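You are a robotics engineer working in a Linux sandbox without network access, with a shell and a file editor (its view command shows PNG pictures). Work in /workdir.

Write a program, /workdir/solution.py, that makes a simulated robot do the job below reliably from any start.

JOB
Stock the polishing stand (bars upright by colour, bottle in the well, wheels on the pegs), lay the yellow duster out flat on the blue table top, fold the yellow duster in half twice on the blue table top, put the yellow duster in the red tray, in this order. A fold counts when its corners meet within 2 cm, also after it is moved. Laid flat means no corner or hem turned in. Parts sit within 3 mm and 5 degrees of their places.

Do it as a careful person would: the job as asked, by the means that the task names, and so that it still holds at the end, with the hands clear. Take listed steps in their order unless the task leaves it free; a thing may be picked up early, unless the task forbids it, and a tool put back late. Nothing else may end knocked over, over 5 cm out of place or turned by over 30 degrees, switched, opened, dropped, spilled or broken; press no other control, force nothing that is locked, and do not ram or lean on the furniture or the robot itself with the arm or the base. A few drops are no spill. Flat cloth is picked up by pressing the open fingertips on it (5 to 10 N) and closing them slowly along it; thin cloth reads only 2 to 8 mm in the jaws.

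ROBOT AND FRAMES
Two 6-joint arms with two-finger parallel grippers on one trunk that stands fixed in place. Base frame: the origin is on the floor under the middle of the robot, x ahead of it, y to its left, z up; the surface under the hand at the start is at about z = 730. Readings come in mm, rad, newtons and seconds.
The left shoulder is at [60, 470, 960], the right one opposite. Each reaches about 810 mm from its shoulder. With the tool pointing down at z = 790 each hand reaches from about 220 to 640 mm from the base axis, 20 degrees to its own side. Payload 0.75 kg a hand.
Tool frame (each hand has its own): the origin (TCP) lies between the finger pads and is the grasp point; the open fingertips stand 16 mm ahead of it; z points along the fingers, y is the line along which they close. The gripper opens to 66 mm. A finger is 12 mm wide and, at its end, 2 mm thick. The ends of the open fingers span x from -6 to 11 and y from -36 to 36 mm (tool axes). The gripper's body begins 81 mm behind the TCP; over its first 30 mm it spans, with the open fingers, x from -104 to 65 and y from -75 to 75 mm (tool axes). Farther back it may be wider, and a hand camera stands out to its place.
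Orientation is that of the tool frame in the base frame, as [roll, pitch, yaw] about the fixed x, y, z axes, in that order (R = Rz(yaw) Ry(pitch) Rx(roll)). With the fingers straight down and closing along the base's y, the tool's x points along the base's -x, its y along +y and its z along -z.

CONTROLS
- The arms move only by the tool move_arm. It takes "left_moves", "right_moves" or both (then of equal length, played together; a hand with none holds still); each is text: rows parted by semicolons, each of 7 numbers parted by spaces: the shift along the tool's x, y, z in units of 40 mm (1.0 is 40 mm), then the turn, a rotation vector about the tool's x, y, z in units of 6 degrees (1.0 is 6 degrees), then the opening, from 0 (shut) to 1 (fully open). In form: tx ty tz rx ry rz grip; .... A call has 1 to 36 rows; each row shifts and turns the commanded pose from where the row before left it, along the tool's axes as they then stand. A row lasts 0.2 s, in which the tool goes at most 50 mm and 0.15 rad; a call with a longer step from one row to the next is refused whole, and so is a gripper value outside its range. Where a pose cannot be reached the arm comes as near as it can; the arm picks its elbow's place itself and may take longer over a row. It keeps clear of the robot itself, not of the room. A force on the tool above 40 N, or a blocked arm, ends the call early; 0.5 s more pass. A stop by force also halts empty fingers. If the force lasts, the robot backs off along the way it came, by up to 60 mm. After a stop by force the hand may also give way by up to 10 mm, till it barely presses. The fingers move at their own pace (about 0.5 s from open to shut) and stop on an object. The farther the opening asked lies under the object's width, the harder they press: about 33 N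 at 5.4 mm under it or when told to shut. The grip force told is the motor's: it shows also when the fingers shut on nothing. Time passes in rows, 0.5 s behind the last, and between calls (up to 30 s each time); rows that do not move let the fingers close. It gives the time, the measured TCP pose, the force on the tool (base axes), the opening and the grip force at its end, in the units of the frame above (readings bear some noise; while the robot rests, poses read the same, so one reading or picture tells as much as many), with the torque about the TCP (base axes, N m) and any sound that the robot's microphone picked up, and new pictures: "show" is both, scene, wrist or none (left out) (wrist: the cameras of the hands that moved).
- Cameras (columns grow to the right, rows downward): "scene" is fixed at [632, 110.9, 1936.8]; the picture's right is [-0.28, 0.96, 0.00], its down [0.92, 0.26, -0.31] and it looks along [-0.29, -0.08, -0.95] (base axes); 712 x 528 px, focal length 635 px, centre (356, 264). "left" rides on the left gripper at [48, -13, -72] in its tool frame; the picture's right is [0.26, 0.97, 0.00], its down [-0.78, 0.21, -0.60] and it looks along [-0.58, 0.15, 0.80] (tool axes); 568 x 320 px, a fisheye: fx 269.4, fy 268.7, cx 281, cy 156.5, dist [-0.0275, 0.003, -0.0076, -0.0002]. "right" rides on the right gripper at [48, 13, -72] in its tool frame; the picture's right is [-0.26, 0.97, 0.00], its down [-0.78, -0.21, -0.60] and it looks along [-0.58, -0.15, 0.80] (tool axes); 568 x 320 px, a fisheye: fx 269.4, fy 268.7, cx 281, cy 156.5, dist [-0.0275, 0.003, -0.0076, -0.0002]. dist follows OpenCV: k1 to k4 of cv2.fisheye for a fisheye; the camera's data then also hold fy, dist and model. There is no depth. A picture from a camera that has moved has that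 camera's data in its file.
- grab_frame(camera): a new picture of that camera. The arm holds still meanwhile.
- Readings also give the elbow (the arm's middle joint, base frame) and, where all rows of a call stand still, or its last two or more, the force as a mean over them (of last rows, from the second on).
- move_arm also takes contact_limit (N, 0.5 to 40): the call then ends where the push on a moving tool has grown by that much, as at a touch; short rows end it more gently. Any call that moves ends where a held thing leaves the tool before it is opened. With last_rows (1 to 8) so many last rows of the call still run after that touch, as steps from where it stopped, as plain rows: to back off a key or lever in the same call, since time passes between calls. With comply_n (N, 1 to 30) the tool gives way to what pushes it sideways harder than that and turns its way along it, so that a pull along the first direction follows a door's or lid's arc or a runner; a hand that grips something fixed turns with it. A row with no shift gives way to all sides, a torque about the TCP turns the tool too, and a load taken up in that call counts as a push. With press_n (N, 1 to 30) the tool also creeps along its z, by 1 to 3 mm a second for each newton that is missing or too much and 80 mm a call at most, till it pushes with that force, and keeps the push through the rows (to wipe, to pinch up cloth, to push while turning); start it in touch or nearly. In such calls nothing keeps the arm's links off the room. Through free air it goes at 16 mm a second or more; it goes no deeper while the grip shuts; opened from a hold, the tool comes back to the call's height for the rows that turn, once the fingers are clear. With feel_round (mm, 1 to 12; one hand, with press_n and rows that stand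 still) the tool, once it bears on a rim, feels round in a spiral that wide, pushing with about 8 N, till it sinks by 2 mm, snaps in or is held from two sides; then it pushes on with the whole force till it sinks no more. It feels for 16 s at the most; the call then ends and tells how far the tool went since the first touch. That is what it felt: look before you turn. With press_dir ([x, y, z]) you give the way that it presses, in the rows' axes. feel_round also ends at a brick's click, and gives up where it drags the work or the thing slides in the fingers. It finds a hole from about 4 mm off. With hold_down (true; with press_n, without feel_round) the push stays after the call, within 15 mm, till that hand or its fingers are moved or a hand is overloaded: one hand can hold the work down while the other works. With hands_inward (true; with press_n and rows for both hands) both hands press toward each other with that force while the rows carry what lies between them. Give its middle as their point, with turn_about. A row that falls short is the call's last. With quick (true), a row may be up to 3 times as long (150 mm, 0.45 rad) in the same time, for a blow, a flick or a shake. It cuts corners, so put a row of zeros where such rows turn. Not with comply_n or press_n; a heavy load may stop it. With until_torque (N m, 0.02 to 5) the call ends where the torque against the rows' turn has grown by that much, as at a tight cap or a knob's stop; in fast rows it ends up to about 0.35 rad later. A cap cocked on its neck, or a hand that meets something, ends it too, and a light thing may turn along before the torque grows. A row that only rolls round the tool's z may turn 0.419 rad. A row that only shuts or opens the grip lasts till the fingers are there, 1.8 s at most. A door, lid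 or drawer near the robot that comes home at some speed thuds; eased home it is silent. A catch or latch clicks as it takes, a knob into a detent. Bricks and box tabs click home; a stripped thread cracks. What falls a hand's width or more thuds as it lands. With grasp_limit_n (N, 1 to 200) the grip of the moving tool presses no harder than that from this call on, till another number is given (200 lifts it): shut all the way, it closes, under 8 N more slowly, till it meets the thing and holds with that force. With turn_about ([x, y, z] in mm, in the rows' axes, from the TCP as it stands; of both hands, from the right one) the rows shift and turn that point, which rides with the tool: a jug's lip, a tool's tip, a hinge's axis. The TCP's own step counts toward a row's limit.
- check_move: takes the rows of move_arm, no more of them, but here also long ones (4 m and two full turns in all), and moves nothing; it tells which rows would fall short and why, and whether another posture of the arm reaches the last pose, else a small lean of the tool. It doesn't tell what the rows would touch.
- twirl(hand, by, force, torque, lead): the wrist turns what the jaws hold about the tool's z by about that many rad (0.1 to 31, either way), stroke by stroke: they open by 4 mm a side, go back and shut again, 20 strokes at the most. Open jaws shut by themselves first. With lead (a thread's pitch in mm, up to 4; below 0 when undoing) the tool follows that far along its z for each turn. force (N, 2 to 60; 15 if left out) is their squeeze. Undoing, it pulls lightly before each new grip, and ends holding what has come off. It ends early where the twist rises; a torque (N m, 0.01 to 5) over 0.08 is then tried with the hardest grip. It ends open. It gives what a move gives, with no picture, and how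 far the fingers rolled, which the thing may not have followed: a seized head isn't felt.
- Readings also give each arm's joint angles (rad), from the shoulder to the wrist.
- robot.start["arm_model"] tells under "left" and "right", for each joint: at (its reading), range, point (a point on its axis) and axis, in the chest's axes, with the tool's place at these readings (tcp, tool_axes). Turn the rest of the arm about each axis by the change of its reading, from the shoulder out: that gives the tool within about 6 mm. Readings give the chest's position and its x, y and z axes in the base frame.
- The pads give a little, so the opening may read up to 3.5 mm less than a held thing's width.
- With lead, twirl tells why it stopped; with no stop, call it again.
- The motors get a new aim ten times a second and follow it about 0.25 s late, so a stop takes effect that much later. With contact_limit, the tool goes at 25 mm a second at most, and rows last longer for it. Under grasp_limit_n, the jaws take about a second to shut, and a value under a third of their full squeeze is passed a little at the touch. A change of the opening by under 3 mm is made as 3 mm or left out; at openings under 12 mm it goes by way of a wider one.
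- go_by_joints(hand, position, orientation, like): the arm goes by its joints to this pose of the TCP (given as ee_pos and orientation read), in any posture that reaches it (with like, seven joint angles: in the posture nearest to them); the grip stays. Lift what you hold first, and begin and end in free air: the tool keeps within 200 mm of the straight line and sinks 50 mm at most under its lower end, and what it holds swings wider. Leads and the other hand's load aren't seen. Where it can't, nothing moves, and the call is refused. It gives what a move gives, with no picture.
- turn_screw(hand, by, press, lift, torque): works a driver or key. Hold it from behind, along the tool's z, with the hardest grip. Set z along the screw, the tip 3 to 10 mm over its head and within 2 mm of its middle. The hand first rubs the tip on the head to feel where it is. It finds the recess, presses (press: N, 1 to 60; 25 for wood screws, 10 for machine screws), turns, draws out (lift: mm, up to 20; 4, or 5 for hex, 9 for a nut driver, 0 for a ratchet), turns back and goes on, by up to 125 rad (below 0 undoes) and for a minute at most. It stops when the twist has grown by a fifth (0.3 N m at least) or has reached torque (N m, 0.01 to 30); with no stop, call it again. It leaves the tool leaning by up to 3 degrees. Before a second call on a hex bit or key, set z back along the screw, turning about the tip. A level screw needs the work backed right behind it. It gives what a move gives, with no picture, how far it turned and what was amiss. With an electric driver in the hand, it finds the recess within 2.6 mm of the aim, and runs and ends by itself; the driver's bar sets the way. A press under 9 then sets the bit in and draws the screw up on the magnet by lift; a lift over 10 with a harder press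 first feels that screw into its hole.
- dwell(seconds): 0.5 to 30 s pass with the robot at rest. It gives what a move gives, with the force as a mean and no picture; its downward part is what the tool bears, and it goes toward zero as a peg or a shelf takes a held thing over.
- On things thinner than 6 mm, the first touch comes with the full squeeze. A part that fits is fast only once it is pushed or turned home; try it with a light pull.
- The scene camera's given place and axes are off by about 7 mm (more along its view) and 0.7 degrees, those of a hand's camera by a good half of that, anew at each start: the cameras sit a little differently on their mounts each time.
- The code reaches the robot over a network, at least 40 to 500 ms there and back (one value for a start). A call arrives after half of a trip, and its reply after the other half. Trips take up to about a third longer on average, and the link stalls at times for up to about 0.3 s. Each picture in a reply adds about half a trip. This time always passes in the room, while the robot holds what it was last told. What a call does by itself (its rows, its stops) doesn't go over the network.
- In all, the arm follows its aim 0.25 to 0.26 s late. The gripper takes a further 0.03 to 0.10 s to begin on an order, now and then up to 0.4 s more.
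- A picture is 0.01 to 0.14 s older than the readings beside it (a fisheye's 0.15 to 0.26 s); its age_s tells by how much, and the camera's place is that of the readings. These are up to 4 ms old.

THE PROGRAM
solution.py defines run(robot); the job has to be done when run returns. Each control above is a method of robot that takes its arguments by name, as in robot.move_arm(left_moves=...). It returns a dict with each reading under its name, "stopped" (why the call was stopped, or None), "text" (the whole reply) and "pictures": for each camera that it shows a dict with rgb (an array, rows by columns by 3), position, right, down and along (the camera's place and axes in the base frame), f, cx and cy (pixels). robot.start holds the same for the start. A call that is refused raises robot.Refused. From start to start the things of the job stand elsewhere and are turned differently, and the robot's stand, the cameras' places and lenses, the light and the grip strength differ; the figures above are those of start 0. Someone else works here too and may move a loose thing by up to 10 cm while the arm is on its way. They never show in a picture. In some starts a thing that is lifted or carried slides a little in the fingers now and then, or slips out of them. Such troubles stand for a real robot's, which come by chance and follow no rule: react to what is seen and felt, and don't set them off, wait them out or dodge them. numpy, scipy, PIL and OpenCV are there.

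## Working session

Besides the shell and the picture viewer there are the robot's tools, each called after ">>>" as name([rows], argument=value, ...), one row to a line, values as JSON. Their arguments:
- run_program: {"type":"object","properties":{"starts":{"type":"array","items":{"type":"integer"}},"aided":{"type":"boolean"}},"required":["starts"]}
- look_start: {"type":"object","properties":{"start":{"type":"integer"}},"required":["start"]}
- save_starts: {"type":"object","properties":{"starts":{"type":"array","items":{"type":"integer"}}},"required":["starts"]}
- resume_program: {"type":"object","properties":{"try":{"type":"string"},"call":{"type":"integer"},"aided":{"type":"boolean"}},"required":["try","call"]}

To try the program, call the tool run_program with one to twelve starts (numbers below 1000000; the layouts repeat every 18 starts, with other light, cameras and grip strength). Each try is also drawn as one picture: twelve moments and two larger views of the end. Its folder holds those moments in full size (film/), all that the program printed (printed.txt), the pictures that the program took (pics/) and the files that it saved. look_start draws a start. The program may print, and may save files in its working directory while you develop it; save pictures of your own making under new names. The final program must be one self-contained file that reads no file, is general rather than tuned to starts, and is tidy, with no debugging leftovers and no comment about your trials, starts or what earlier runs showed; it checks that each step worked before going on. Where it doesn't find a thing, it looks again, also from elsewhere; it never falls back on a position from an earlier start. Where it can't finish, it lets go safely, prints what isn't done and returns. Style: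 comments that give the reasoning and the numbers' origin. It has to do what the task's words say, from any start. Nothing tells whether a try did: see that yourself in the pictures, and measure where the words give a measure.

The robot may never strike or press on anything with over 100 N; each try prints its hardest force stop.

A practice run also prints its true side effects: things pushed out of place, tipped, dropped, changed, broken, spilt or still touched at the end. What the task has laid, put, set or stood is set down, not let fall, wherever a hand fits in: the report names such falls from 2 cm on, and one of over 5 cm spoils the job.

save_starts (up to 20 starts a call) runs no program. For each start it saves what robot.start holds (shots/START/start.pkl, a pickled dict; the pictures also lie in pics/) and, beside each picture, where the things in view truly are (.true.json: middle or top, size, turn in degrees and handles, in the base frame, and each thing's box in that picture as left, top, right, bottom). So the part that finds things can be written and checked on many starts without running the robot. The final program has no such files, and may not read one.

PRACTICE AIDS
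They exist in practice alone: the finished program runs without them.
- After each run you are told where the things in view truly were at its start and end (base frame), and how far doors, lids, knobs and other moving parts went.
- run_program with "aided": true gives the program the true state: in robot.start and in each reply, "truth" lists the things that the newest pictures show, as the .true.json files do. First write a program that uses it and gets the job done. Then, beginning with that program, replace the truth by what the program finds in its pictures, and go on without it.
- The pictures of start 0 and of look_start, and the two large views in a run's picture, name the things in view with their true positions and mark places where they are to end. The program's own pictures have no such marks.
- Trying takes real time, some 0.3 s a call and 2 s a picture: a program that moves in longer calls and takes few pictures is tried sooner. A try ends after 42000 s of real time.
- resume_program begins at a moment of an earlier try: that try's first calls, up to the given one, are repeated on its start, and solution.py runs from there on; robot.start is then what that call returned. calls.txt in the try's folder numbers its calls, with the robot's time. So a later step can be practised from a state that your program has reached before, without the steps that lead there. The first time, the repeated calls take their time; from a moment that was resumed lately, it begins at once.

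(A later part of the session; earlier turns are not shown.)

```bash
cd /workdir; wc -l src/*; cat src/80_fold.py
```

```text
   103 src/00_head.py
   218 src/10_arm.py
   219 src/20_vision.py
   306 src/30_world.py
   218 src/40_parts.py
    78 src/45_room.py
   365 src/50_stock.py
   232 src/55_cloth.py
   254 src/60_hands.py
   326 src/70_duster.py
   157 src/80_fold.py
    35 src/90_job.py
  2511 total
# ---------------------------------------------------------------- folding, and the tray

HALF = SIDE / 2
SPINE_SPAN = 46.0                       # a pinch this wide bends the duster sharply where the first fold is to be
SKEW = -8 * DEG                         # laid so turned, the strip asks for less of the right arm's reach
SCOOP = 19.0                            # a finger that goes deeper under the packet pushes its layers along


def gliding(arm, stations, speed):
    """A path from where a hand stands through stations. Each has a point for the fingertips and, in degrees,
    the heading, the lean, and how far the fingers trail behind as the hand goes to its left."""
    heading, pitch, back = Rotation.from_matrix(arm.pose.R @ DOWN).as_euler("ZXY", degrees=True)
    rows = paced([(*tips(arm), heading, -back, -pitch), *((*point, *angles) for point, *angles in stations)], speed)
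    return [tips_at(row[:3], *row[3:] * (DEG, DEG, -DEG)) for row in rows[1:]]


def upper_finger(pose):
    """The direction from the lower finger to the upper one."""
    return pose.R[:, 1] * np.sign(pose.R[2, 1])


class Folder(Spreader):

    def fold_across(self, cloth):
        """The first fold. Both hands lift the duster by its middle line, so that the halves hang down evenly
        and no corner is bent in the jaws. Then they draw it back onto the table, with the hems trailing."""
        middle, ahead, _ = cloth.frame()
        corners = cloth.quad()
        right, left = (corners[np.argsort(side * corners @ left_of(ahead))[:2]].mean(0) for side in (1, -1))
        across = unit(left - right)
        centre, width = cloth.chord((left + right) / 2, across, 24)
        pair = self.best_pair(*(self.pinch_options(arm, centre + side * (width / 2 - 8) * across, across, (0,), SPINE_SPAN)
                                for arm, side in zip(self.arms, (1, -1))))
        if not pair:
            self.slide(cloth, -angle_of(ahead), self.bed - (5, 8))
            raise Lost
        # A little tension, and the slack that the duster lay with, keep the fold straight between the hands.
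        apart = self.pinch_both(*pair[1:], SPINE_SPAN, together=True) + 4 + np.clip(0.7 * (SIDE - width), 0, 6)
        # At both ends of the strip there has to be room for a finger: beside the stand, and beside the tray's rim.
        end = np.array([PLATFORM_X + 110, np.clip(100, self.lane[0] + HALF + 37, self.lane[1] - HALF - 29)])
        hang, way = HALF - SPINE_SPAN / 2 + 3, rot_z(SKEW)[:2, 0]
        # The hems touch down at once and are swept 60 mm along the table, so that they can't turn under.
        # Then the hands come down on the arc on which a chain that drags on the table is just taut.
        start = end + (hang + 60) * way
        lay = [(hang + 48, hang + 2), (hang, 0.86 * hang), (0.72 * hang, 0.72 * hang), (0.45 * hang, 0.56 * hang),
               (0.2 * hang, 0.32 * hang), (3, 22), (0, 9)]
        self.carry_both([at(middle, 0.6 * hang), at(middle, hang + 25), at(start, hang + 25)], apart, 15, yaw=SKEW)
        self.carry_both([at(end + step * way, height) for step, height in lay], apart, 20, yaw=SKEW)
        self.let_go(*self.arms)

    def raise_ruck(self, cloth):
        """Take the strip by its middle. A plain pinch there gets the top layer only. But at the first fold the layers
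        are joined, and lifted by that they rise in a ruck right across the strip, which the jaws can take from the sides."""
        arm, (middle, ahead, _) = self.left, cloth.frame()
        centre, depth = cloth.chord(middle, ahead, 24)
        edge, heading = cloth.chord(centre - (depth / 2 - 25) * ahead, left_of(ahead))[0] - 25 * ahead, angle_of(ahead) / DEG

        def path(*stations):
            return gliding(arm, [(at(edge + step * ahead, height), heading, lean, 0) for step, height, lean in stations], 12)

        self.pinch(arm, tips_at(at(edge + 12 * ahead, 0), heading * DEG), SPINE_SPAN)
        self.bear({arm: path((20, 78, 15), (16, 32, 4.5))})
        # Half open, the jaws keep the ruck upright while they slide along it.
        self.hold_still({arm: [24, 44]}, 2)
        self.play({arm: path((depth / 2, 32, 0), (depth / 2, 9, 0))})
        widths = closing(44, 7)
        self.hold_still({arm: widths}, len(widths), grasp_limit_n=200)
        note("held", arm.width, tips(arm))
        self.check_hold(arm)

    def fold_along(self, cloth):
        """The second fold, made like the first: the left hand hangs the strip from its middle, and lays it toward the tray."""
        self.raise_ruck(cloth)
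        arm, hang = self.left, HALF - 40
        end = np.array([tips(arm)[0] + 10, self.lane[1] - 95])
        # The ends meet the table at a shallow angle, or they would buckle. The fingers trail more and more,
        # so that the piece in the jaws comes to lie ahead of them.
        sweep, trail = next(((sweep, trail) for sweep in (125, 100, 75) for trail in (20, 25, 30)
                             if arm.room(tips_at(at(end - (hang + sweep) * Y, hang), 0, -3 * DEG, -trail * DEG)) > 0.03), (75, 35))
        lay = [(hang + sweep, hang + 35, trail), (hang + sweep - 10, hang + 15, trail), (hang, 0.85 * hang, 20),
               (0.72 * hang, 0.72 * hang, 32), (0.45 * hang, 0.55 * hang, 45), (0.2 * hang, 0.32 * hang, 45), (5, 22, 45), (0, 11, 45)]
        note("sweep", sweep, trail)
        self.bear({arm: line(arm.pose, hovering(arm.pose, hang + 40), 14)})
        self.bear({arm: gliding(arm, [(at(end - step * Y, height), 0, -3, trail) for step, height, trail in lay], 18)})
        # The lower finger stays while the jaws open, and is then drawn out from under the fold.
        upper, widths = upper_finger(arm.pose), np.array([13.0, 22.0])
        self.play({arm: [arm.pose.moved(upper * width / 2) for width in widths]}, {arm: widths})
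        self.go(arm, arm.pose.moved((0, 36, 8)), arm.pose.moved((0, 50, 40)), speed=12)
        self.go(arm, hovering(arm.pose, FLIGHT), speed=20)
        self.park(arm)
        self.pat(self.duster(3 * LAYER))

    def pat(self, cloth):
        """What was in the jaws may still stand up. Both fingertips tip it over, on the arc on which it has to fall."""
        arm, (middle, ahead, size) = self.left, cloth.frame()
        report(self, "unpatted", cloth)  # dbg
        out = left_of(ahead)
        for aside in (-32, 32):
            spot = middle + aside * ahead + (HALF - size[1] / 2 - 20) * out
            path = [tips_at(at(spot - step * out, height), angle_of(-out)) for step, height in ((22, 55), (9, 36), (2, 22), (0, 12), (0, 55))]
            self.fly(arm, path[0], opening=50)
            self.go(arm, *path[1:], speed=12)

    def scoop(self, cloth):
        """Take the packet by the middle of its second fold, which bulges so that a slanting finger slides under it."""
        arm, (middle, ahead, size) = self.left, cloth.frame()
        out, widths = np.r_[left_of(ahead), 0], closing(40, 7)
        # Any lower, the fingertip would stick on the table.
        shut = tips_at(at(middle, 4.5) + (size[1] / 2 - SCOOP) * out, angle_of(ahead), -8 * DEG, -38 * DEG)
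        gaping = shut.moved(20 * upper_finger(shut))
        before = gaping.moved((SCOOP + 10) * out)
        note("scoop", arm.room(before), arm.room(shut), self.obstacles().clearance(before(hand_points(40))))
        self.fly(arm, before.raised(60), opening=40)
        self.go(arm, before.raised(4), speed=15)
        self.settle({arm: before})
        self.go(arm, gaping, speed=6)
        self.play({arm: [shut.moved(max(width, 6) / 2 * upper_finger(shut)) for width in widths]}, {arm: widths})
        note("held", arm.width)
        self.check_hold(arm)

    def into_tray(self, cloth):
        """Draw the packet over the rim into the tray. Hung up, its layers would shift on each other."""
        self.scoop(cloth)
        arm, way, heading = self.left, self.tray.R[:2, 1], self.tray.yaw / DEG
        end = self.tray.p[:2] + (HALF / 2 - SCOOP + 10) * way
        stations = [(at(tips(arm)[:2] + 12 * way, 40), angle_of(cloth.frame()[1]) / DEG, -8, 38)]
        stations += [(at(end - step * way, height), heading, -8, trail)
                     for step, height, trail in ((170, 70, 30), (70, 70, 28), (15, 36, 28), (0, 15, 25))]
        self.bear({arm: gliding(arm, stations, 14)})
        self.let_go(arm)

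    def in_tray(self, cloth):
        return np.abs(self.tray.inv()(np.c_[cloth.outline, np.zeros(len(cloth.outline))])[:, :2]).max() < TRAY_HALF

    def fold_and_stow(self, cloth):
        """Take the flat duster through both folds and into the tray. False if it has to be spread anew."""
        # Each step with the height at which the outline then lies, and the test that it has to pass.
        steps = [(self.fold_across, 2 * LAYER, lambda cloth: cloth.folded(SIDE)),
                 (self.fold_along, 3 * LAYER, lambda cloth: cloth.folded(HALF)),
                 (self.into_tray, 3 * LAYER + TRAY_FLOOR, lambda cloth: cloth.folded(HALF) and self.in_tray(cloth))]
        as_before = lambda cloth: cloth.flat(BLUNT + 4)
        for step, height, worked in steps:
            for _ in range(4):
                try:
                    step(cloth)
                except Lost:
                    note("LOST", step.__name__, [l.split(", in ")[1] for l in traceback.format_exc().split("\n") if ", in " in l][1:])
                    pass
                self.release()
                cloth = self.duster(height)
                report(self, step.__name__, cloth, worked(cloth))  # dbg
                if worked(cloth) or not as_before(cloth):
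                    break
            if not worked(cloth):
                return False
            as_before = worked
        return True
```

```bash
cd /workdir; cat src/00_head.py src/10_arm.py
```

```text
"""Stock the polishing stand, spread the duster, fold it twice and put it in the tray.

Lengths are mm, angles rad, poses in the base frame unless a name says otherwise.
"""
import copy
import itertools

import cv2
import numpy as np
from scipy.ndimage import gaussian_filter1d, map_coordinates
from scipy.optimize import least_squares
from scipy.spatial.transform import Rotation

TABLE_Z = 730.0
TABLE_HALF = np.array([240.0, 500.0])
PLATFORM_X, PLATFORM_Z = 182.0, 836.0   # front edge and top of the slab that carries the arms
TIP = 16.0                              # the fingertips stand this far ahead of the TCP
FULL_OPEN = 66.0
UP = np.array([0.0, 0.0, 1.0])
DOWN = np.diag([-1.0, 1.0, -1.0])       # fingers down, closing along y, hand camera on the robot's side
DEG = np.pi / 180


class Failed(Exception):
    """A step could not be done."""


def rot_z(angle):
    c, s = np.cos(angle), np.sin(angle)
    return np.array([[c, -s, 0.0], [s, c, 0.0], [0.0, 0.0, 1.0]])


def rot_y(angle):
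    c, s = np.cos(angle), np.sin(angle)
    return np.array([[c, 0.0, s], [0.0, 1.0, 0.0], [-s, 0.0, c]])


def rot(vector):
    return cv2.Rodrigues(np.asarray(vector, float))[0]


def rotvec(matrix):
    return Rotation.from_matrix(matrix).as_rotvec()


def wrap(angle, period=2 * np.pi):
    return (angle + period / 2) % period - period / 2


def unit(vector):
    return vector / (np.linalg.norm(vector, axis=-1, keepdims=True) + 1e-12)


def norm(vector):
    return np.linalg.norm(vector, axis=-1)


def at(xy, height):
    """The point that lies `height` over the table at xy."""
    return np.array([xy[0], xy[1], TABLE_Z + height])


def hand_turn(yaw, lean=0.0):
    """Tool axes with the jaws level: `lean` swings the fingers from straight down toward heading `yaw`."""
    return rot_z(yaw) @ rot_y(-lean) @ DOWN


class Pose:
    """A rigid placement; `a * b` chains two, `a(points)` carries points into the outer frame."""

    def __init__(self, p=(0.0, 0.0, 0.0), R=np.eye(3)):
        self.p, self.R = np.array(p, float), np.array(R, float)

    def __mul__(self, other):
        return Pose(self(other.p), self.R @ other.R)

    def __call__(self, points):
        return np.asarray(points, float) @ self.R.T + self.p

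    def inv(self):
        return Pose(-self.R.T @ self.p, self.R.T)

    def moved(self, shift, turn=(0.0, 0.0, 0.0)):
        """Shifted, and turned about its own origin, along the outer axes."""
        return Pose(self.p + shift, rot(turn) @ self.R)

    def raised(self, height):
        return Pose(self.p + height * UP, self.R)

    def backed(self, distance):
        """Drawn back along its own z."""
        return Pose(self.p - distance * self.R[:, 2], self.R)

    def toward(self, other, part):
        return self.moved(part * (other.p - self.p), part * rotvec(other.R @ self.R.T))

    @property
    def yaw(self):
        return np.arctan2(self.R[1, 0], self.R[0, 0])


def on_table(x, y, yaw=0.0):
    return Pose((x, y, TABLE_Z), rot_z(yaw))
# ---------------------------------------------------------------- arms

ROW_MM, ROW_RAD = 48.0, 0.145           # just under what a row may do


class Arm:
    """One arm. Its joint angles are taken in the right arm's sense and always with the elbow up."""

    def __init__(self, name, start):
        self.name = name
        model = start["arm_model"][name]
        points, chest = np.array(model["point"]), np.array([0.0, 0.0, start["chest position"][2]])
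        upper = points[3] - points[1]
        self.shoulder = points[1] + chest
        self.upper, self.fore = norm(upper), norm(points[5] - points[3])
        self.hand = norm(np.array(model["tcp"]) - points[5])
        self.crook = np.arctan2(norm(upper[:2]), upper[2]) - model["at"][1]
        ranges = np.delete(np.array(model["range"]), 2, axis=0)
        # Stay off the joints' ends, off the stretched elbow and off the straight wrist.
        self.low = np.maximum(ranges[:, 0] + 0.08, [-9, -9, self.crook + 0.27, -2.0, 0.2, -9])
        self.high = np.minimum(ranges[:, 1] - 0.06, [9, 9, 2.75, 2.0, 9, 9])
        self.offset = np.zeros(6)       # true joint angles less their readings, found by calibration
        self.side = np.zeros(6)         # the way each joint last moved, -1 to 1
        self.slack = np.zeros(3)        # how far the aim lies inside what the hand presses on
        self.aim_R = DOWN.copy()        # rows are given in the commanded axes; they start straight down
        self.opening = FULL_OPEN
        self.read(start)

    def read(self, reply):
        turn = Rotation.from_euler("xyz", reply[self.name + "_orientation"]).as_matrix()
        self.read_pose = Pose(reply[self.name + "_ee_pos"], turn)
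        self.read_q = self.solve(self.read_pose)
        self.width = reply[self.name + "_width"]
        self.force = np.array(reply[self.name + "_contact_force"])

    @property
    def q(self):
        return self.read_q + self.offset

    @property
    def pose(self):
        return self.forward(self.q)

    def joints_at(self, q):
        """Elbow and wrist."""
        heading = rot_z(q[0])
        elbow = self.shoulder + heading @ rot_y(q[1] + self.crook)[:, 2] * self.upper
        return elbow, elbow + heading @ rot_y(q[1] + q[2])[:, 2] * self.fore

    def forward(self, q):
        R = rot_z(q[0]) @ rot_y(q[1] + q[2]) @ rot_z(q[3]) @ rot_y(q[4]) @ rot_z(q[5])
        return Pose(self.joints_at(q)[1] + self.hand * R[:, 2], R)

    def solve(self, pose):
        """Joint angles for a tool pose; beyond its reach the arm comes out stretched."""
        w = pose.p - self.hand * pose.R[:, 2] - self.shoulder
        cos_bend = (w @ w - self.upper ** 2 - self.fore ** 2) / (2 * self.upper * self.fore)
        bend = np.arccos(np.clip(cos_bend, -1, 1))
        slope = np.arctan2(np.hypot(w[0], w[1]), w[2])
        slope -= np.arctan2(self.fore * np.sin(bend), self.upper + self.fore * np.cos(bend))
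        heading = np.arctan2(w[1], w[0])
        M = (rot_z(heading) @ rot_y(slope + bend)).T @ pose.R
        return np.array([heading, slope - self.crook, bend + self.crook, np.arctan2(M[1, 2], M[0, 2]),
                         np.arccos(np.clip(M[2, 2], -1, 1)), np.arctan2(M[2, 1], -M[2, 0])])

    def room(self, pose):
        """How far the joint nearest to its limit stays off it; below zero the pose is out of reach."""
        q = self.solve(pose)
        return min((q - self.low).min(), (self.high - q).min())

    def play(self, q):
        """How far friction leaves each joint behind its aim: half the gap between the step responses
        in the two directions. It grows with the load, so at the shoulder with the wrist's reach."""
        reach = norm((self.joints_at(q)[1] - self.shoulder)[:2])
        return np.array([2.2, 2.5 + 0.028 * reach, 4.0, 2.0, 2.0, 1.0]) * 1e-3

    def aims(self, path):
        """Poses to command so that the true hand runs through `path`, friction allowed for."""
        last, side = self.q, self.side.copy()
        poses, sides = [self.forward(self.read_q + self.play(last) * side).moved(self.slack)], [side]
        for pose in path:
            q = np.clip(self.solve(pose), self.low - 0.05, self.high + 0.05)
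            side = np.clip(side + (q - last) / 1e-3, -1, 1)     # a step of 2 mrad counts as a reversal
            poses.append(self.forward(q - self.offset + self.play(q) * side))
            sides.append(side)
            last = q
        return poses, sides

    def swing(self, goal, here=None, speed=34.0):
        """A path through free air: the TCP on a straight line, the wrist unwinding as its joints must."""
        here = here or self.pose
        q0, q1 = self.solve(here), self.solve(goal)

        def along(part):
            by_joints = self.forward(q0 + part * (q1 - q0))
            return Pose(here.p + part * (goal.p - here.p), by_joints.R)

        steps = [along(part) for part in np.linspace(0, 1, 9)]
        if min(self.room(pose) for pose in steps[1:-1]) < min(0.0, self.room(here)):
            def along(part):
                return self.forward(q0 + part * (q1 - q0))
            steps = [along(part) for part in np.linspace(0, 1, 9)]
        return [along(part) for part in eased(rows_needed(steps, speed))]


def rows_needed(poses, speed):
    pairs = list(zip(poses, poses[1:]))
    return max(sum(norm(b.p - a.p) for a, b in pairs) / speed,
               sum(norm(rotvec(b.R @ a.R.T)) for a, b in pairs) / 0.11)


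def eased(rows):
    """Fractions of a way that takes `rows` rows at full speed, with a soft start and stop."""
    count = int(np.ceil(rows + (1.5 if rows > 1 else 0.5)))
    index = np.arange(count) + 0.5
    pace = np.minimum(1.0, np.minimum(index, count - index) / 1.5)
    return np.cumsum(pace) / pace.sum()


def line(start, goal, speed=30.0):
    """A straight path, `speed` mm a row at the most."""
    return [start.toward(goal, part) for part in eased(rows_needed([start, goal], speed))]


def through(poses, speed=30.0):
    return [pose for a, b in zip(poses, poses[1:]) for pose in line(a, b, speed)]


class Mover:
    """Plays paths of true tool poses on the robot."""

    def __init__(self, robot):
        self.robot = robot
        self.left, self.right = Arm("left", robot.start), Arm("right", robot.start)
        self.arms = (self.left, self.right)

    def other(self, arm):
        return self.left if arm is self.right else self.right

    def play(self, paths, openings=None, pressing=False, **options):
        """Run {arm: poses}. `openings` gives an arm one width, or one for each pose.

        With `pressing` the path ends against something. Returns why the robot stopped, or None.
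        """
        count = max(len(path) for path in paths.values())
        tracks = {}
        for arm, path in paths.items():
            widths = list(np.atleast_1d((openings or {}).get(arm, arm.opening)))
            widths += widths[-1:] * (count - len(widths))
            tracks[arm] = (*arm.aims(list(path) + [path[-1]] * (count - len(path))), widths)
        rows = {arm: [] for arm in paths}
        for i in range(count):
            pieces = max(max(norm(aims[i + 1].p - aims[i].p) / ROW_MM,
                             norm(rotvec(aims[i + 1].R @ aims[i].R.T)) / ROW_RAD)
                         for aims, _, _ in tracks.values())
            pieces = int(pieces / (3 if options.get("quick") else 1)) + 1
            for arm, (aims, sides, widths) in tracks.items():
                step = ((aims[i + 1].p - aims[i].p) / pieces, rotvec(aims[i + 1].R @ aims[i].R.T) / pieces)
                rows[arm] += [(*step, widths[i], sides[i + 1])] * pieces
        stopped = None
        for first in range(0, len(next(iter(rows.values()))), 36):
            stopped = self.send({arm: rows[arm][first:first + 36] for arm in paths}, options)
            if stopped:
                break
        for arm, path in paths.items():
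            short = path[-1].p[2] - arm.pose.p[2]
            arm.slack = min(0.0, short) * UP if pressing and not stopped else np.zeros(3)
        return stopped

    def send(self, rows, options):
        texts, turns = {}, {}
        for arm, steps in rows.items():
            R, lines, turns[arm] = arm.aim_R, [], []
            for shift, turn, width, _ in steps:
                numbers = [*(R.T @ shift / 40), *(R.T @ turn / (6 * DEG)), np.clip(width / FULL_OPEN, 0, 1)]
                lines.append(" ".join("%.5f" % number for number in numbers))
                R = rot(turn) @ R
                turns[arm].append(R)
            texts[arm.name + "_moves"] = ";".join(lines)
        reply = self.robot.move_arm(**texts, **options)
        for arm in self.arms:
            arm.read(reply)
        for arm, steps in rows.items():
            done = -1
            if reply["stopped"]:
                words = reply["stopped"].replace(":", " ").replace(",", " ").split()
                numbers = [int(b) for a, b in zip(words, words[1:]) if a == "row" and b.isdigit()]
                done = min(numbers[0], len(steps)) - 1 if numbers else -1
            arm.aim_R, arm.opening, arm.side = turns[arm][done], steps[done][2], steps[done][3]
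            if norm(rotvec(arm.aim_R @ arm.read_pose.R.T)) > 5 * DEG:
                arm.aim_R = arm.read_pose.R     # the robot has taken its aim back to where it stands
        return reply["stopped"]

    def go(self, arm, *goals, speed=30.0, opening=None, **options):
        """Straight lines through the goals."""
        openings = None if opening is None else {arm: opening}
        return self.play({arm: through([arm.pose, *goals], speed)}, openings, **options)

    def hold_still(self, openings, rows=1, **options):
        """Rows without motion, in which the fingers go to {arm: width, or one width for each row}."""
        steps = {arm: [(np.zeros(3), np.zeros(3), width, arm.side) for width in np.resize(widths, rows)]
                 for arm, widths in openings.items()}
        return self.send(steps, options)

    def press(self, arm, force, way):
        """Creep straight down, by about `way` mm, till the hand pushes with `force`."""
        rows = min(36, int(max(0.0, way) / 3.2) + 4)        # through the air it creeps 16 mm a second
        self.play({arm: [arm.pose.raised(-1.5)] * rows}, pressing=True,
                  press_n=force, press_dir=list(arm.aim_R.T @ -UP))

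    def settle(self, goals, within=1.2, tries=3):
        """Correct what friction has left between the hands and their goals."""
        for _ in range(tries):
            off = {arm: [goal] for arm, goal in goals.items()
                   if norm((arm.pose.p - goal.p) * [1, 1, 0.5]) > within}
            if not off:
                return
            self.play(off)
```

```bash
cd /workdir; cat src/60_hands.py src/90_job.py; cat src_old8/80_fold.py
```

```text
# ---------------------------------------------------------------- pinching and carrying cloth

PINCH = np.array([TIP_X, 0.0, TIP])     # where the fingertips meet, in the tool frame
SPAN = 36.0                             # the opening with which a pinch begins; from less the cloth slips out
PRESS = 6.0                             # N; with the joints' friction the fingertips then press about 9
TILTS = np.arange(-24, 79, 3) * DEG
# Corner points of what the hand has within the box of its body: bracket, rails, camera, wrist and fingers.
HAND_SHAPE = np.vstack([box_points(-104, 0, -42, 42, -111, -81), box_points(-28, 28, -75, 75, -111, -81),
                        box_points(30, 72, -34, 34, -110, -61), box_points(-45, 45, -45, 45, -260, -140),
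                        box_points(-2, 9, -20, 20, TIP, TIP)])


class Lost(Exception):
    """A hand did not get the duster, or no longer has it."""


def tips_at(point, heading, lean=0.0, pitch=0.0, roll=0.0):
    """A hand with its fingertips at a point, and the ridge in its jaws along `heading`. The fingers swing from
    straight down by `lean` along the ridge, which leaves the jaws level, and then by `pitch` to its left."""
    R = rot(pitch * rot_z(heading)[:, 0]) @ hand_turn(heading, lean) @ rot_z(-roll)
    return Pose(point - R @ PINCH, R)


def reaching(arm, point, heading, least=-np.inf, roll=0.0):
    """Such poses for each of the TILTS in the arm's plane, with no less lean than `least`."""
    off = bearing(arm, point) - heading
    leans = np.maximum(least, np.arcsin(np.sin(TILTS) * np.cos(off)))
    pitches = np.arctan(np.tan(TILTS) * np.sin(off))
    return [tips_at(point, heading, lean, pitch, roll) for lean, pitch in zip(leans, pitches)]


def least_lean(apart):
    """Hands that face each other have to lean apart by so much, or their brackets meet."""
    return min(36 * DEG, (255 - apart) * 0.22 * DEG)


def tips(arm):
    return arm.pose(PINCH)


def holding(arm):
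    return 0.8 < arm.width < 16         # empty jaws read 0, a pinch of the duster 2 and more


def closing(span, step):
    """Openings, one for each row, that shut the jaws slowly. They take no small steps under 12 mm."""
    return np.r_[np.linspace(span, 13, int(span / step) - 1)[1:], 0, 0]


def angle_of(way):
    return np.arctan2(way[1], way[0])


def left_of(way):
    return np.array([-way[1], way[0]])


def bearing(arm, point):
    """The heading from the shoulder to a point: leaning this way lengthens the reach most."""
    return angle_of(point[:2] - arm.shoulder[:2])


def heading_of(pose):
    """The heading that a hand has when it is set upright by the shortest turn."""
    axis = np.cross(pose.R[:, 2], -UP)
    return angle_of(-rot(unit(axis) * np.arctan2(norm(axis), -pose.R[2, 2])) @ pose.R[:, 0])


def hands_gaps(lefts, rights):
    """The gap between the hands for each pair of these poses: the widest slab that fits between them."""
    yaw = angle_of(lefts[0](PINCH) - rights[0](PINCH))
    normals = np.array([(rot_z(yaw + turn * DEG) @ rot_y(tilt * DEG))[:, 0]
                        for turn in (-30, 0, 30) for tilt in range(-45, 46, 15)]).T
    left, right = (np.array([pose(HAND_SHAPE) for pose in poses]) @ normals for poses in (lefts, rights))
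    return (left.min(1)[:, None] - right.max(1)).max(2)


def forearm_gap(arm, pose, other):
    """How near the other hand, at its pose, is to the axis of this arm's forearm."""
    return norm(np.linspace(*arm.joints_at(arm.solve(pose)), 12)[:, None] - other(HAND_BODY)).min()


def paced(stations, speed):
    """One row of numbers for each row of a move through these stations."""
    lengths = np.r_[0, np.cumsum(norm(np.diff(stations, axis=0)) + 1e-3)]
    marks = lengths[-1] * np.r_[0, eased(lengths[-1] / speed)]
    return np.array([np.interp(marks, lengths, column) for column in np.transpose(stations)]).T


def flinging(end, way, start, run, length):
    """The points, one for each row, at which the fingertips fling out what hangs `length` below them, and lay it down.

    Let straight down, its lower end would as likely turn under as not. So the hands go along `way` for half of its
    swing, from `start` to `run` beyond the `end`, and drop as it whips out ahead of them. Then they draw it back, slowly
    lest it slide on. The numbers are those that opened the worst curled ends in a model of a hanging chain.
    """
    low = 0.54 * length
    swing = [(start, length + 40), (0.47 * start + 0.53 * run, length + 22), (run, length + 40), (run - 32, min(length, low + 122))]
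    drag = paced([(run - 46, low), (0.56 * (run - 46), 0.8 * low), (0.24 * (run - 46), 0.45 * low), (8, 24), (0, 9)], 28)
    return [at(end + step * way, height) for step, height in [*swing, *drag]]


class Pincher(Stocker):
    rolls = None                        # by how much each hand, as it pinched, was turned from facing the other

    def carried(self, arm, options, quick_rows):
        """A path through one of each row's poses: it tilts the hand as little and as smoothly as the reach and
        the things around allow. The first row of `options` is where the hand stands."""
        offs = np.array([rotvec(arm.pose.R @ pose.R.T) for pose in options[0]])
        first = np.argmin(norm(offs))
        columns, body = self.obstacles(), hand_points(8)
        change, calm_rows = np.abs(TILTS - TILTS[:, None]), len(options) - 1 - quick_rows
        totals, rows, choices, joints = 9 * change[first], [], [], []
        for k, poses in enumerate(options[1:], 1):
            askew = rot(offs[first] * max(0.0, 1 - k / max(12, 0.6 * calm_rows)))     # what the hand is turned otherwise goes out on the way
            rows.append([Pose(pose(PINCH) - askew @ pose.R @ PINCH, askew @ pose.R) for pose in poses])
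            joints.append(np.array([arm.solve(pose) for pose in rows[-1]]))
            rooms = np.minimum(joints[-1] - arm.low, arm.high - joints[-1]).min(1)
            gaps = np.array([min(columns.clearance(pose(body)), pose(HAND_BODY)[:, 2].min() - TABLE_Z) for pose in rows[-1]])
            steps = change + 99 * (change > (7 if k <= calm_rows else 19) * DEG)
            if k > calm_rows:           # a joint turns 0.4 rad in a row; for more, the row lasts longer
                steps = steps + 20 * (np.abs(joints[-1][:, None] - joints[-2]).max(2) - 0.36).clip(0)
            choices.append((totals + steps).argmin(1))
            totals = (totals + steps).min(1) + 0.3 * np.abs(TILTS) + 100 * (0.05 - rooms).clip(0) + 0.3 * (15 - gaps).clip(0)
        path, k = [], totals.argmin()
        for poses, choice in zip(rows[::-1], choices[::-1]):
            path.insert(0, poses[k])
            k = choice[k]
        gap, room = min(columns.clearance(pose(body)) for pose in path), min(arm.room(pose) for pose in path)  # dbg
        if gap < 8 or room < 0: note("CARRY TIGHT", arm.name, gap, room)  # dbg
        return path

    def carry(self, arm, points, heading=None, speed=22.0, fling=()):
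        """Take the fingertips through the points, and then through those of a `fling`, one in each row.
        By the last of the former the hand is turned to `heading`, or else in line with the arm."""
        points = paced([tips(arm), *points], speed)
        near, far = bearing(arm, points[0]), bearing(arm, points[-1])
        headings = np.linspace(near + wrap(heading_of(arm.pose) - near),
                               far + (0.0 if heading is None else wrap(heading - far)), len(points))
        rows = [*zip(points, headings), *((point, headings[-1]) for point in fling)]
        self.bear({arm: self.carried(arm, [reaching(arm, *row) for row in rows], len(fling))}, len(fling))

    def carry_both(self, middles, apart, speed=22.0, toe=0.0, fling=(), yaw=0.0):
        """The same for the middle between both hands' fingertips. By the second point the hands are so far apart
        and side by side, facing `yaw`. With `toe` they turn the ends of what they hold away from the robot."""
        left, right = tips(self.left), tips(self.right)
        undone = np.maximum(0.0, 1 - np.arange(len(middles) + 1) / 2)
        yaws, spans = yaw + undone * wrap(angle_of(left - right) - np.pi / 2 - yaw), apart + undone * (norm(left - right) - apart)
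        stations = [*paced(np.c_[[(left + right) / 2, *middles], 200 * yaws, spans], speed),     # a turn counts 200 mm a rad
                    *((*point, 0.0, apart) for point in fling)]
        paths = {arm: self.carried(arm, [
            reaching(arm, (x, y, z) + side * span / 2 * rot_z(turn / 200)[:, 1], turn / 200 - side * np.pi / 2,
                     least_lean(span), self.rolls[arm.name] - side * toe) for x, y, z, turn, span in stations], len(fling))
            for arm, side in zip(self.arms, (1, -1))}
        gap = min(hands_gaps([a], [b]).min() for a, b in zip(*paths.values()))  # dbg
        if gap < 10: note("HANDS TIGHT", gap)  # dbg
        self.bear(paths, len(fling))

    def bear(self, paths, quick_rows=0):
        """Play paths, their last rows in a quick call, and make sure that the hands still hold."""
        count = len(next(iter(paths.values()))) - quick_rows
        for part, options in [(slice(count), {})] + [(slice(count, None), {"quick": True})] * (quick_rows > 0):
            if self.play({arm: path[part] for arm, path in paths.items()}, **options):
                raise Lost
            self.check_hold(*paths)

    def check_hold(self, *arms):
        if not all(holding(arm) for arm in arms):
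            raise Lost

    def pinch_options(self, arm, spot, along, turns, span):
        """(cost, pose) for the ways to pinch at a spot, with the ridge turned from the direction `along` by
        one of `turns`. Upright and unturned is best."""
        columns, points, ahead = self.obstacles(), hand_points(span), bearing(arm, spot)
        options = []
        for turn, flip in itertools.product(np.multiply(turns, DEG), (0, np.pi)):
            heading = angle_of(along) + turn + flip
            off = abs(wrap(heading - ahead))
            for lean in np.arange(-36, 37, 6) * DEG if off < 150 * DEG else ():
                pose = tips_at(at(spot, 0), heading, lean)
                if min(arm.room(pose), arm.room(hovering(pose, 75))) > 0.02:
                    gap = min(columns.clearance(pose(points)), columns.clearance(hovering(pose, 75)(points)))
                    if gap > 4:
                        options.append((1.5 * abs(lean) + lean ** 2 + abs(turn) + 0.25 * off - min(gap, 20) / 20, pose))
        return options

    def pinch_pose(self, arm, spot, along, turns=(0,), span=SPAN):
        """The best of those poses, or None."""
        options = self.pinch_options(arm, spot, along, turns, span)
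        return min(options, key=lambda option: option[0], default=(0, None))[1]

    def best_pair(self, lefts, rights):
        """Of both hands' options, the cheapest pair (cost, left pose, right pose) that leaves room between the
        hands, and with which the wrists can turn till the hands are side by side; or None."""
        if not lefts or not rights:
            return None
        turn = wrap(np.pi / 2 - angle_of(lefts[0][1](PINCH) - rights[0][1](PINCH)))
        costs = [np.array([cost + 99 * (abs(wrap(heading_of(pose) - bearing(arm, pose.p)) + turn) > 145 * DEG)
                           for cost, pose in options]) for arm, options in zip(self.arms, (lefts, rights))]
        lefts, rights = ([pose for _, pose in options] for options in (lefts, rights))
        totals = costs[0][:, None] + costs[1] + 99 * (hands_gaps(lefts, rights) < 15) + abs(turn) / 2
        for i, k in zip(*np.unravel_index(totals.argsort(axis=None), totals.shape)):
            if totals[i, k] > 50 or abs(turn) > 112 * DEG:
                return None
            # Closer than 65 mm the robot takes the arms to meet.
            if min(forearm_gap(self.left, lefts[i], rights[k]), forearm_gap(self.right, rights[k], lefts[i])) > 70:
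                return totals[i, k], lefts[i], rights[k]
        return None

    def pinch_both(self, left, right, span=SPAN, together=False):
        """Pinch at both poses, the nearer one first, since the other arm reaches over it. Returns their distance.

        Closing `together`, both hands press before either draws the duster out of shape.
        """
        facing = angle_of(left(PINCH) - right(PINCH))
        self.rolls = {"left": heading_of(left) - facing - np.pi, "right": heading_of(right) - facing}
        for arm, pose in sorted(zip(self.arms, (left, right)), key=lambda pair: pair[1].p[0]):
            if together:
                self.touch(arm, pose, span, PRESS)
            else:
                self.pinch(arm, pose, span)
        if together:
            widths = closing(span, 5)
            if self.hold_still({arm: widths for arm in self.arms}, len(widths), grasp_limit_n=200):
                self.hold_still({arm: 0 for arm in self.arms}, 2)       # the ridge shifting in the jaws can stop them
            note("pinched both", self.left.width, self.right.width)
            self.check_hold(*self.arms)
        return norm(tips(self.left) - tips(self.right))

    def touch(self, arm, pose, span, force):
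        """Come down on the table at a pose, the fingers `span` apart."""
        if pose is None:
            raise Lost
        self.fly(arm, hovering(pose, 75), opening=span)
        self.go(arm, hovering(pose, 18), speed=15)
        self.play({arm: [pose.raised(9)]})
        self.press(arm, force, 8)
        note("pressed", arm.name, tips(arm), arm.pose.p - pose.p, arm.force, "heading", heading_of(pose) / DEG, "lean", np.arccos(min(1, -pose.R[2, 2])) / DEG)

    def stroke(self, arm, path, widths, force):
        """Go through a path on the table while the fingertips keep pressing."""
        self.play({arm: path}, {arm: widths}, pressing=True, press_n=force, press_dir=list(arm.aim_R.T @ -UP), grasp_limit_n=200)

    def pinch(self, arm, pose, span=SPAN):
        """Press the open fingertips on the table at a pose and close them."""
        self.touch(arm, pose, span, PRESS)
        widths = closing(span, 6)
        self.stroke(arm, [arm.pose] * len(widths), widths, PRESS)
        note("pinched", arm.name, arm.pose.p - pose.p, arm.force, arm.width)
        self.check_hold(arm)

    def let_go(self, *arms):
        self.hold_still({arm: 24.0 for arm in arms}, 2)
        self.play({arm: line(arm.pose, hovering(arm.pose, FLIGHT), 15) for arm in arms})
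# ---------------------------------------------------------------- the job

def see_to_stand(world):
    """Stock the stand. Returns what isn't done."""
    try:
        world.stock()
    except Failed as reason:
        world.park()
        return [str(reason)]
    return []


def see_to_duster(world):
    """Spread, fold and stow the duster, anew if a fold comes out untidy. Returns what isn't done."""
    try:
        while not world.fold_and_stow(world.spread()):
            pass
    except (Failed, Lost):
        return ["the duster is not folded twice and in the tray"]
    return []


def run(robot):
    world = Folder(robot)
    try:
        world.calibrate()
        if not any(world.find_tray(world.look()) for _ in range(3)):
            raise Failed("the tray was not found")
        see_to_stand(world)
        # The duster has been swung about beside the stand, so that is checked once more in the end.
        undone = see_to_duster(world) + see_to_stand(world)
    except (Failed, robot.Refused) as reason:
        undone = ["the job: %s" % reason]
    for words in undone:
        print("Not done:", words)
# ---------------------------------------------------------------- folding, and the tray

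FOLD_SHORT, FOLD_ASIDE, FOLD_PULL = 0.0, 0.0, -1.0
FOLD_X = 250.0
END_SPAN, END_OUT = 60.0, 7.0           # the strip's end is straddled this wide, one finger so far outside it
END_TAB, END_ASIDE = -2.0, 0.0
END_TOP, END_DX, END_THICK, END_LEAST, END_STEP, END_SIDE, END_SPEED, END_PITCH = 98.0, 0.0, 2.4, 25.0, 5.0, -1, 13, 25
TRAY_DX, TRAY_SPAN, TRAY_THICK, TRAY_END = 0.0, 52.0, 4.0, 48.0


class Folder(Spreader):
    """Each fold ends with a look at the half that rests, and the hands bring the held end onto that half's end."""

    def taken(self, way, width, middle, *arms):
        """How much of the duster's length each of these hands has in its jaws, judged by the free end along `way`."""
        end, way = self.duster().end(way, width, middle, 90)
        cloth_truth(self, "pinched")
        note("tabs", np.array([SIDE - (end - tips(arm)[:2]) @ way for arm in arms]))
        return [SIDE - (end - tips(arm)[:2]) @ way for arm in arms]

    def fold_across(self, cloth):
        """The first fold. Both hands hang the duster by its near hem, sweep the far half onto the table with its
        hem toward the robot, and come back with the near half. So the creased hem keeps its side up, and lies flat."""
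        middle, ahead, size = cloth.frame()
        near, out = cloth.end(-ahead, size[1], middle, 90)
        spots = {arm: cloth.nearest(near - side * (size[1] / 2 - HEM_END) * left_of(out)) - HEM_DEPTH * out
                 for arm, side in zip(self.arms, (1, -1))}
        pair = self.best_pair(*(self.pinch_options(arm, spot, left_of(out), (0,), SPAN) for arm, spot in spots.items()))
        if not pair:
            raise Lost
        apart = self.pinch_both(*pair[1:]) + np.clip(0.7 * (SIDE - size[1]), 0, 6) + FOLD_PULL
        left, right = self.taken(-out, SIDE, middle, *self.arms)
        tab = (left + right) / 2
        length, start = SIDE - tab, np.array([FOLD_X, self.bed[1] - 10])
        # The lower hem touches down at once and trails 40 mm, so that it can't turn under.
        sweep = [(0, 0.6), (0, 1.1), (25, 0.9), (40 + 0.3 * length, 0.8), (40 + 0.52 * length, 0.68), (40 + 0.62 * length, 0.54)]
        self.carry_both([at(tips(self.left) + tips(self.right), 2 * 40 + TABLE_Z) / 2, *(at(start + step * X, part * length) for step, part in sweep)], apart, 17)
        end, out = self.duster().end(-X, SIDE, start, 90)
        cloth_truth(self, "up")
        note("end", end, angle_of(-out) / DEG)
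        goal, radius = end - (tab + FOLD_SHORT) * out + FOLD_ASIDE * left_of(-out), SIDE / 2 - tab
        arc = [(radius + 5, radius + 5), (0.55 * radius, 0.8 * radius), (0.17 * radius, 0.42 * radius), (3, 24), (0, 11)]
        self.carry_both([at(goal - step * out, height) for step, height in arc], apart, 12, yaw=angle_of(-out) + (right - left) / apart)
        cloth_truth(self, "laid")
        note("tips", tips(self.left), tips(self.right), goal)
        self.let_go(*self.arms)

    def straddle(self, arm, edge, inward, span, out, thickness):
        """Take all the layers at an edge: one finger pins them, while the other comes from `out` mm outside and
        pushes them up into a ridge. A pinch from above would get the top layer only."""
        level = self.pinch_pose(arm, edge + (span / 2 - out) * inward, left_of(inward), span=span)
        if level is None:
            raise Lost

        # The inner finger stands on the layers, and the outer one has to graze the table all the same.
        pin = at(edge + (span - out) * inward, thickness)
        pose = self.pinning(pin, level.R, -inward, span, thickness)
        self.touch(arm, pose, span, PRESS)
        pin = pin + arm.pose.p - pose.p
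        widths = np.r_[np.linspace(span, 13, int(span / END_STEP) - 1)[1:], 0, 0]
        self.stroke(arm, [self.pinning(pin, level.R, -inward, max(width, 6), thickness) for width in widths], widths, PRESS)
        note("pinched", arm.name, pin - (0, 0, 730), tips(arm) - pin, arm.width)
        self.check_hold(arm)

    def fold_along(self, cloth):
        """The second fold: the left hand brings the strip's left end onto its right end."""
        arm, (middle, ahead, size) = self.left, cloth.frame()
        end, out = cloth.end(-END_SIDE * left_of(ahead), size[0], middle, 90)
        self.straddle(arm, cloth.nearest(end + END_DX * ahead), -out, END_SPAN, END_OUT, END_THICK)
        tab, = self.taken(-out, size[0], middle, arm)
        # Only 88 mm are free between the jaws and the fold. On a higher arc the resting half would be dragged.
        start, run, heading = tips(arm)[:2], -(SIDE - 2 * tab) * out, heading_of(arm.pose)
        self.carry(arm, [at(start + part * run, height * END_TOP) for part, height in ((0.06, 0.3), (0.25, 0.8), (0.45, 1), (0.6, 0.95))],
                   heading, END_SPEED)
        end, way = self.duster().end(-out, size[0], middle, 60)
        cloth_truth(self, "up")
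        start, turn = tips(arm)[:2], wrap(angle_of(way) - angle_of(-out))
        run = end - (tab + END_TAB) * way - (END_ASIDE + END_DX) * END_SIDE * left_of(way) - start
        note("end", end, turn / DEG, run)
        self.carry(arm, [at(start + part * run, height) for part, height in ((0.45, 0.68 * END_TOP), (0.88, 36), (1, 16))], heading + turn, END_SPEED)
        cloth_truth(self, "laid")
        note("tips", tips(arm), start + run, np.arccos(-arm.pose.R[2, 2]) / DEG)
        # The rear finger stays, and the front one makes room for the end to unroll.
        parts = np.linspace(0.25, 1, 4)
        self.play({arm: [arm.pose.moved(part * np.r_[20 * way, 6]) for part in parts]}, {arm: np.maximum(13, 40 * parts)})
        self.go(arm, hovering(arm.pose, FLIGHT), speed=15)

    def smooth(self, cloth, way, places, thickness):
        """Flatten the end that the hands have let go of. The places are (to its left, before it, lead) each."""
        middle, ahead, size = cloth.frame()
        way = max((ahead, -ahead, left_of(ahead), -left_of(ahead)), key=lambda side: side @ way)
        end, way = cloth.end(way, size[int(abs(way @ ahead) > 0.5)], middle, 60)
        for aside, back, lead in places:
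            self.unroll(end + aside * left_of(way) - back * way, way, lead, thickness)

    def into_tray(self, cloth):
        """Take the packet by the edge of its last fold, and lay it in the tray with that edge in front."""
        arm, (middle, ahead, size) = self.left, cloth.frame()
        edge, out = cloth.end(left_of(ahead), size[0], middle, 60)
        self.straddle(arm, cloth.nearest(edge + TRAY_DX * ahead), -out, TRAY_SPAN, END_OUT, TRAY_THICK)
        cloth_truth(self, "pinched!")
        way, start = self.tray.R[:2, 1], tips(arm)[:2]
        end, heading = self.tray.p[:2] + TRAY_END * way + TRAY_DX * self.tray.R[:2, 0], heading_of(arm.pose) + angle_of(way) - angle_of(out)
        # Hung up, the layers would shift on each other. So the packet is drawn over the rim.
        self.carry(arm, [at(start + 5 * out, 50), at(end - 130 * way, 70), at(end - 50 * way, 60), at(end - 10 * way, 35), at(end, 18)], heading, 12)
        cloth_truth(self, "laid")
        self.let_go(arm)
```

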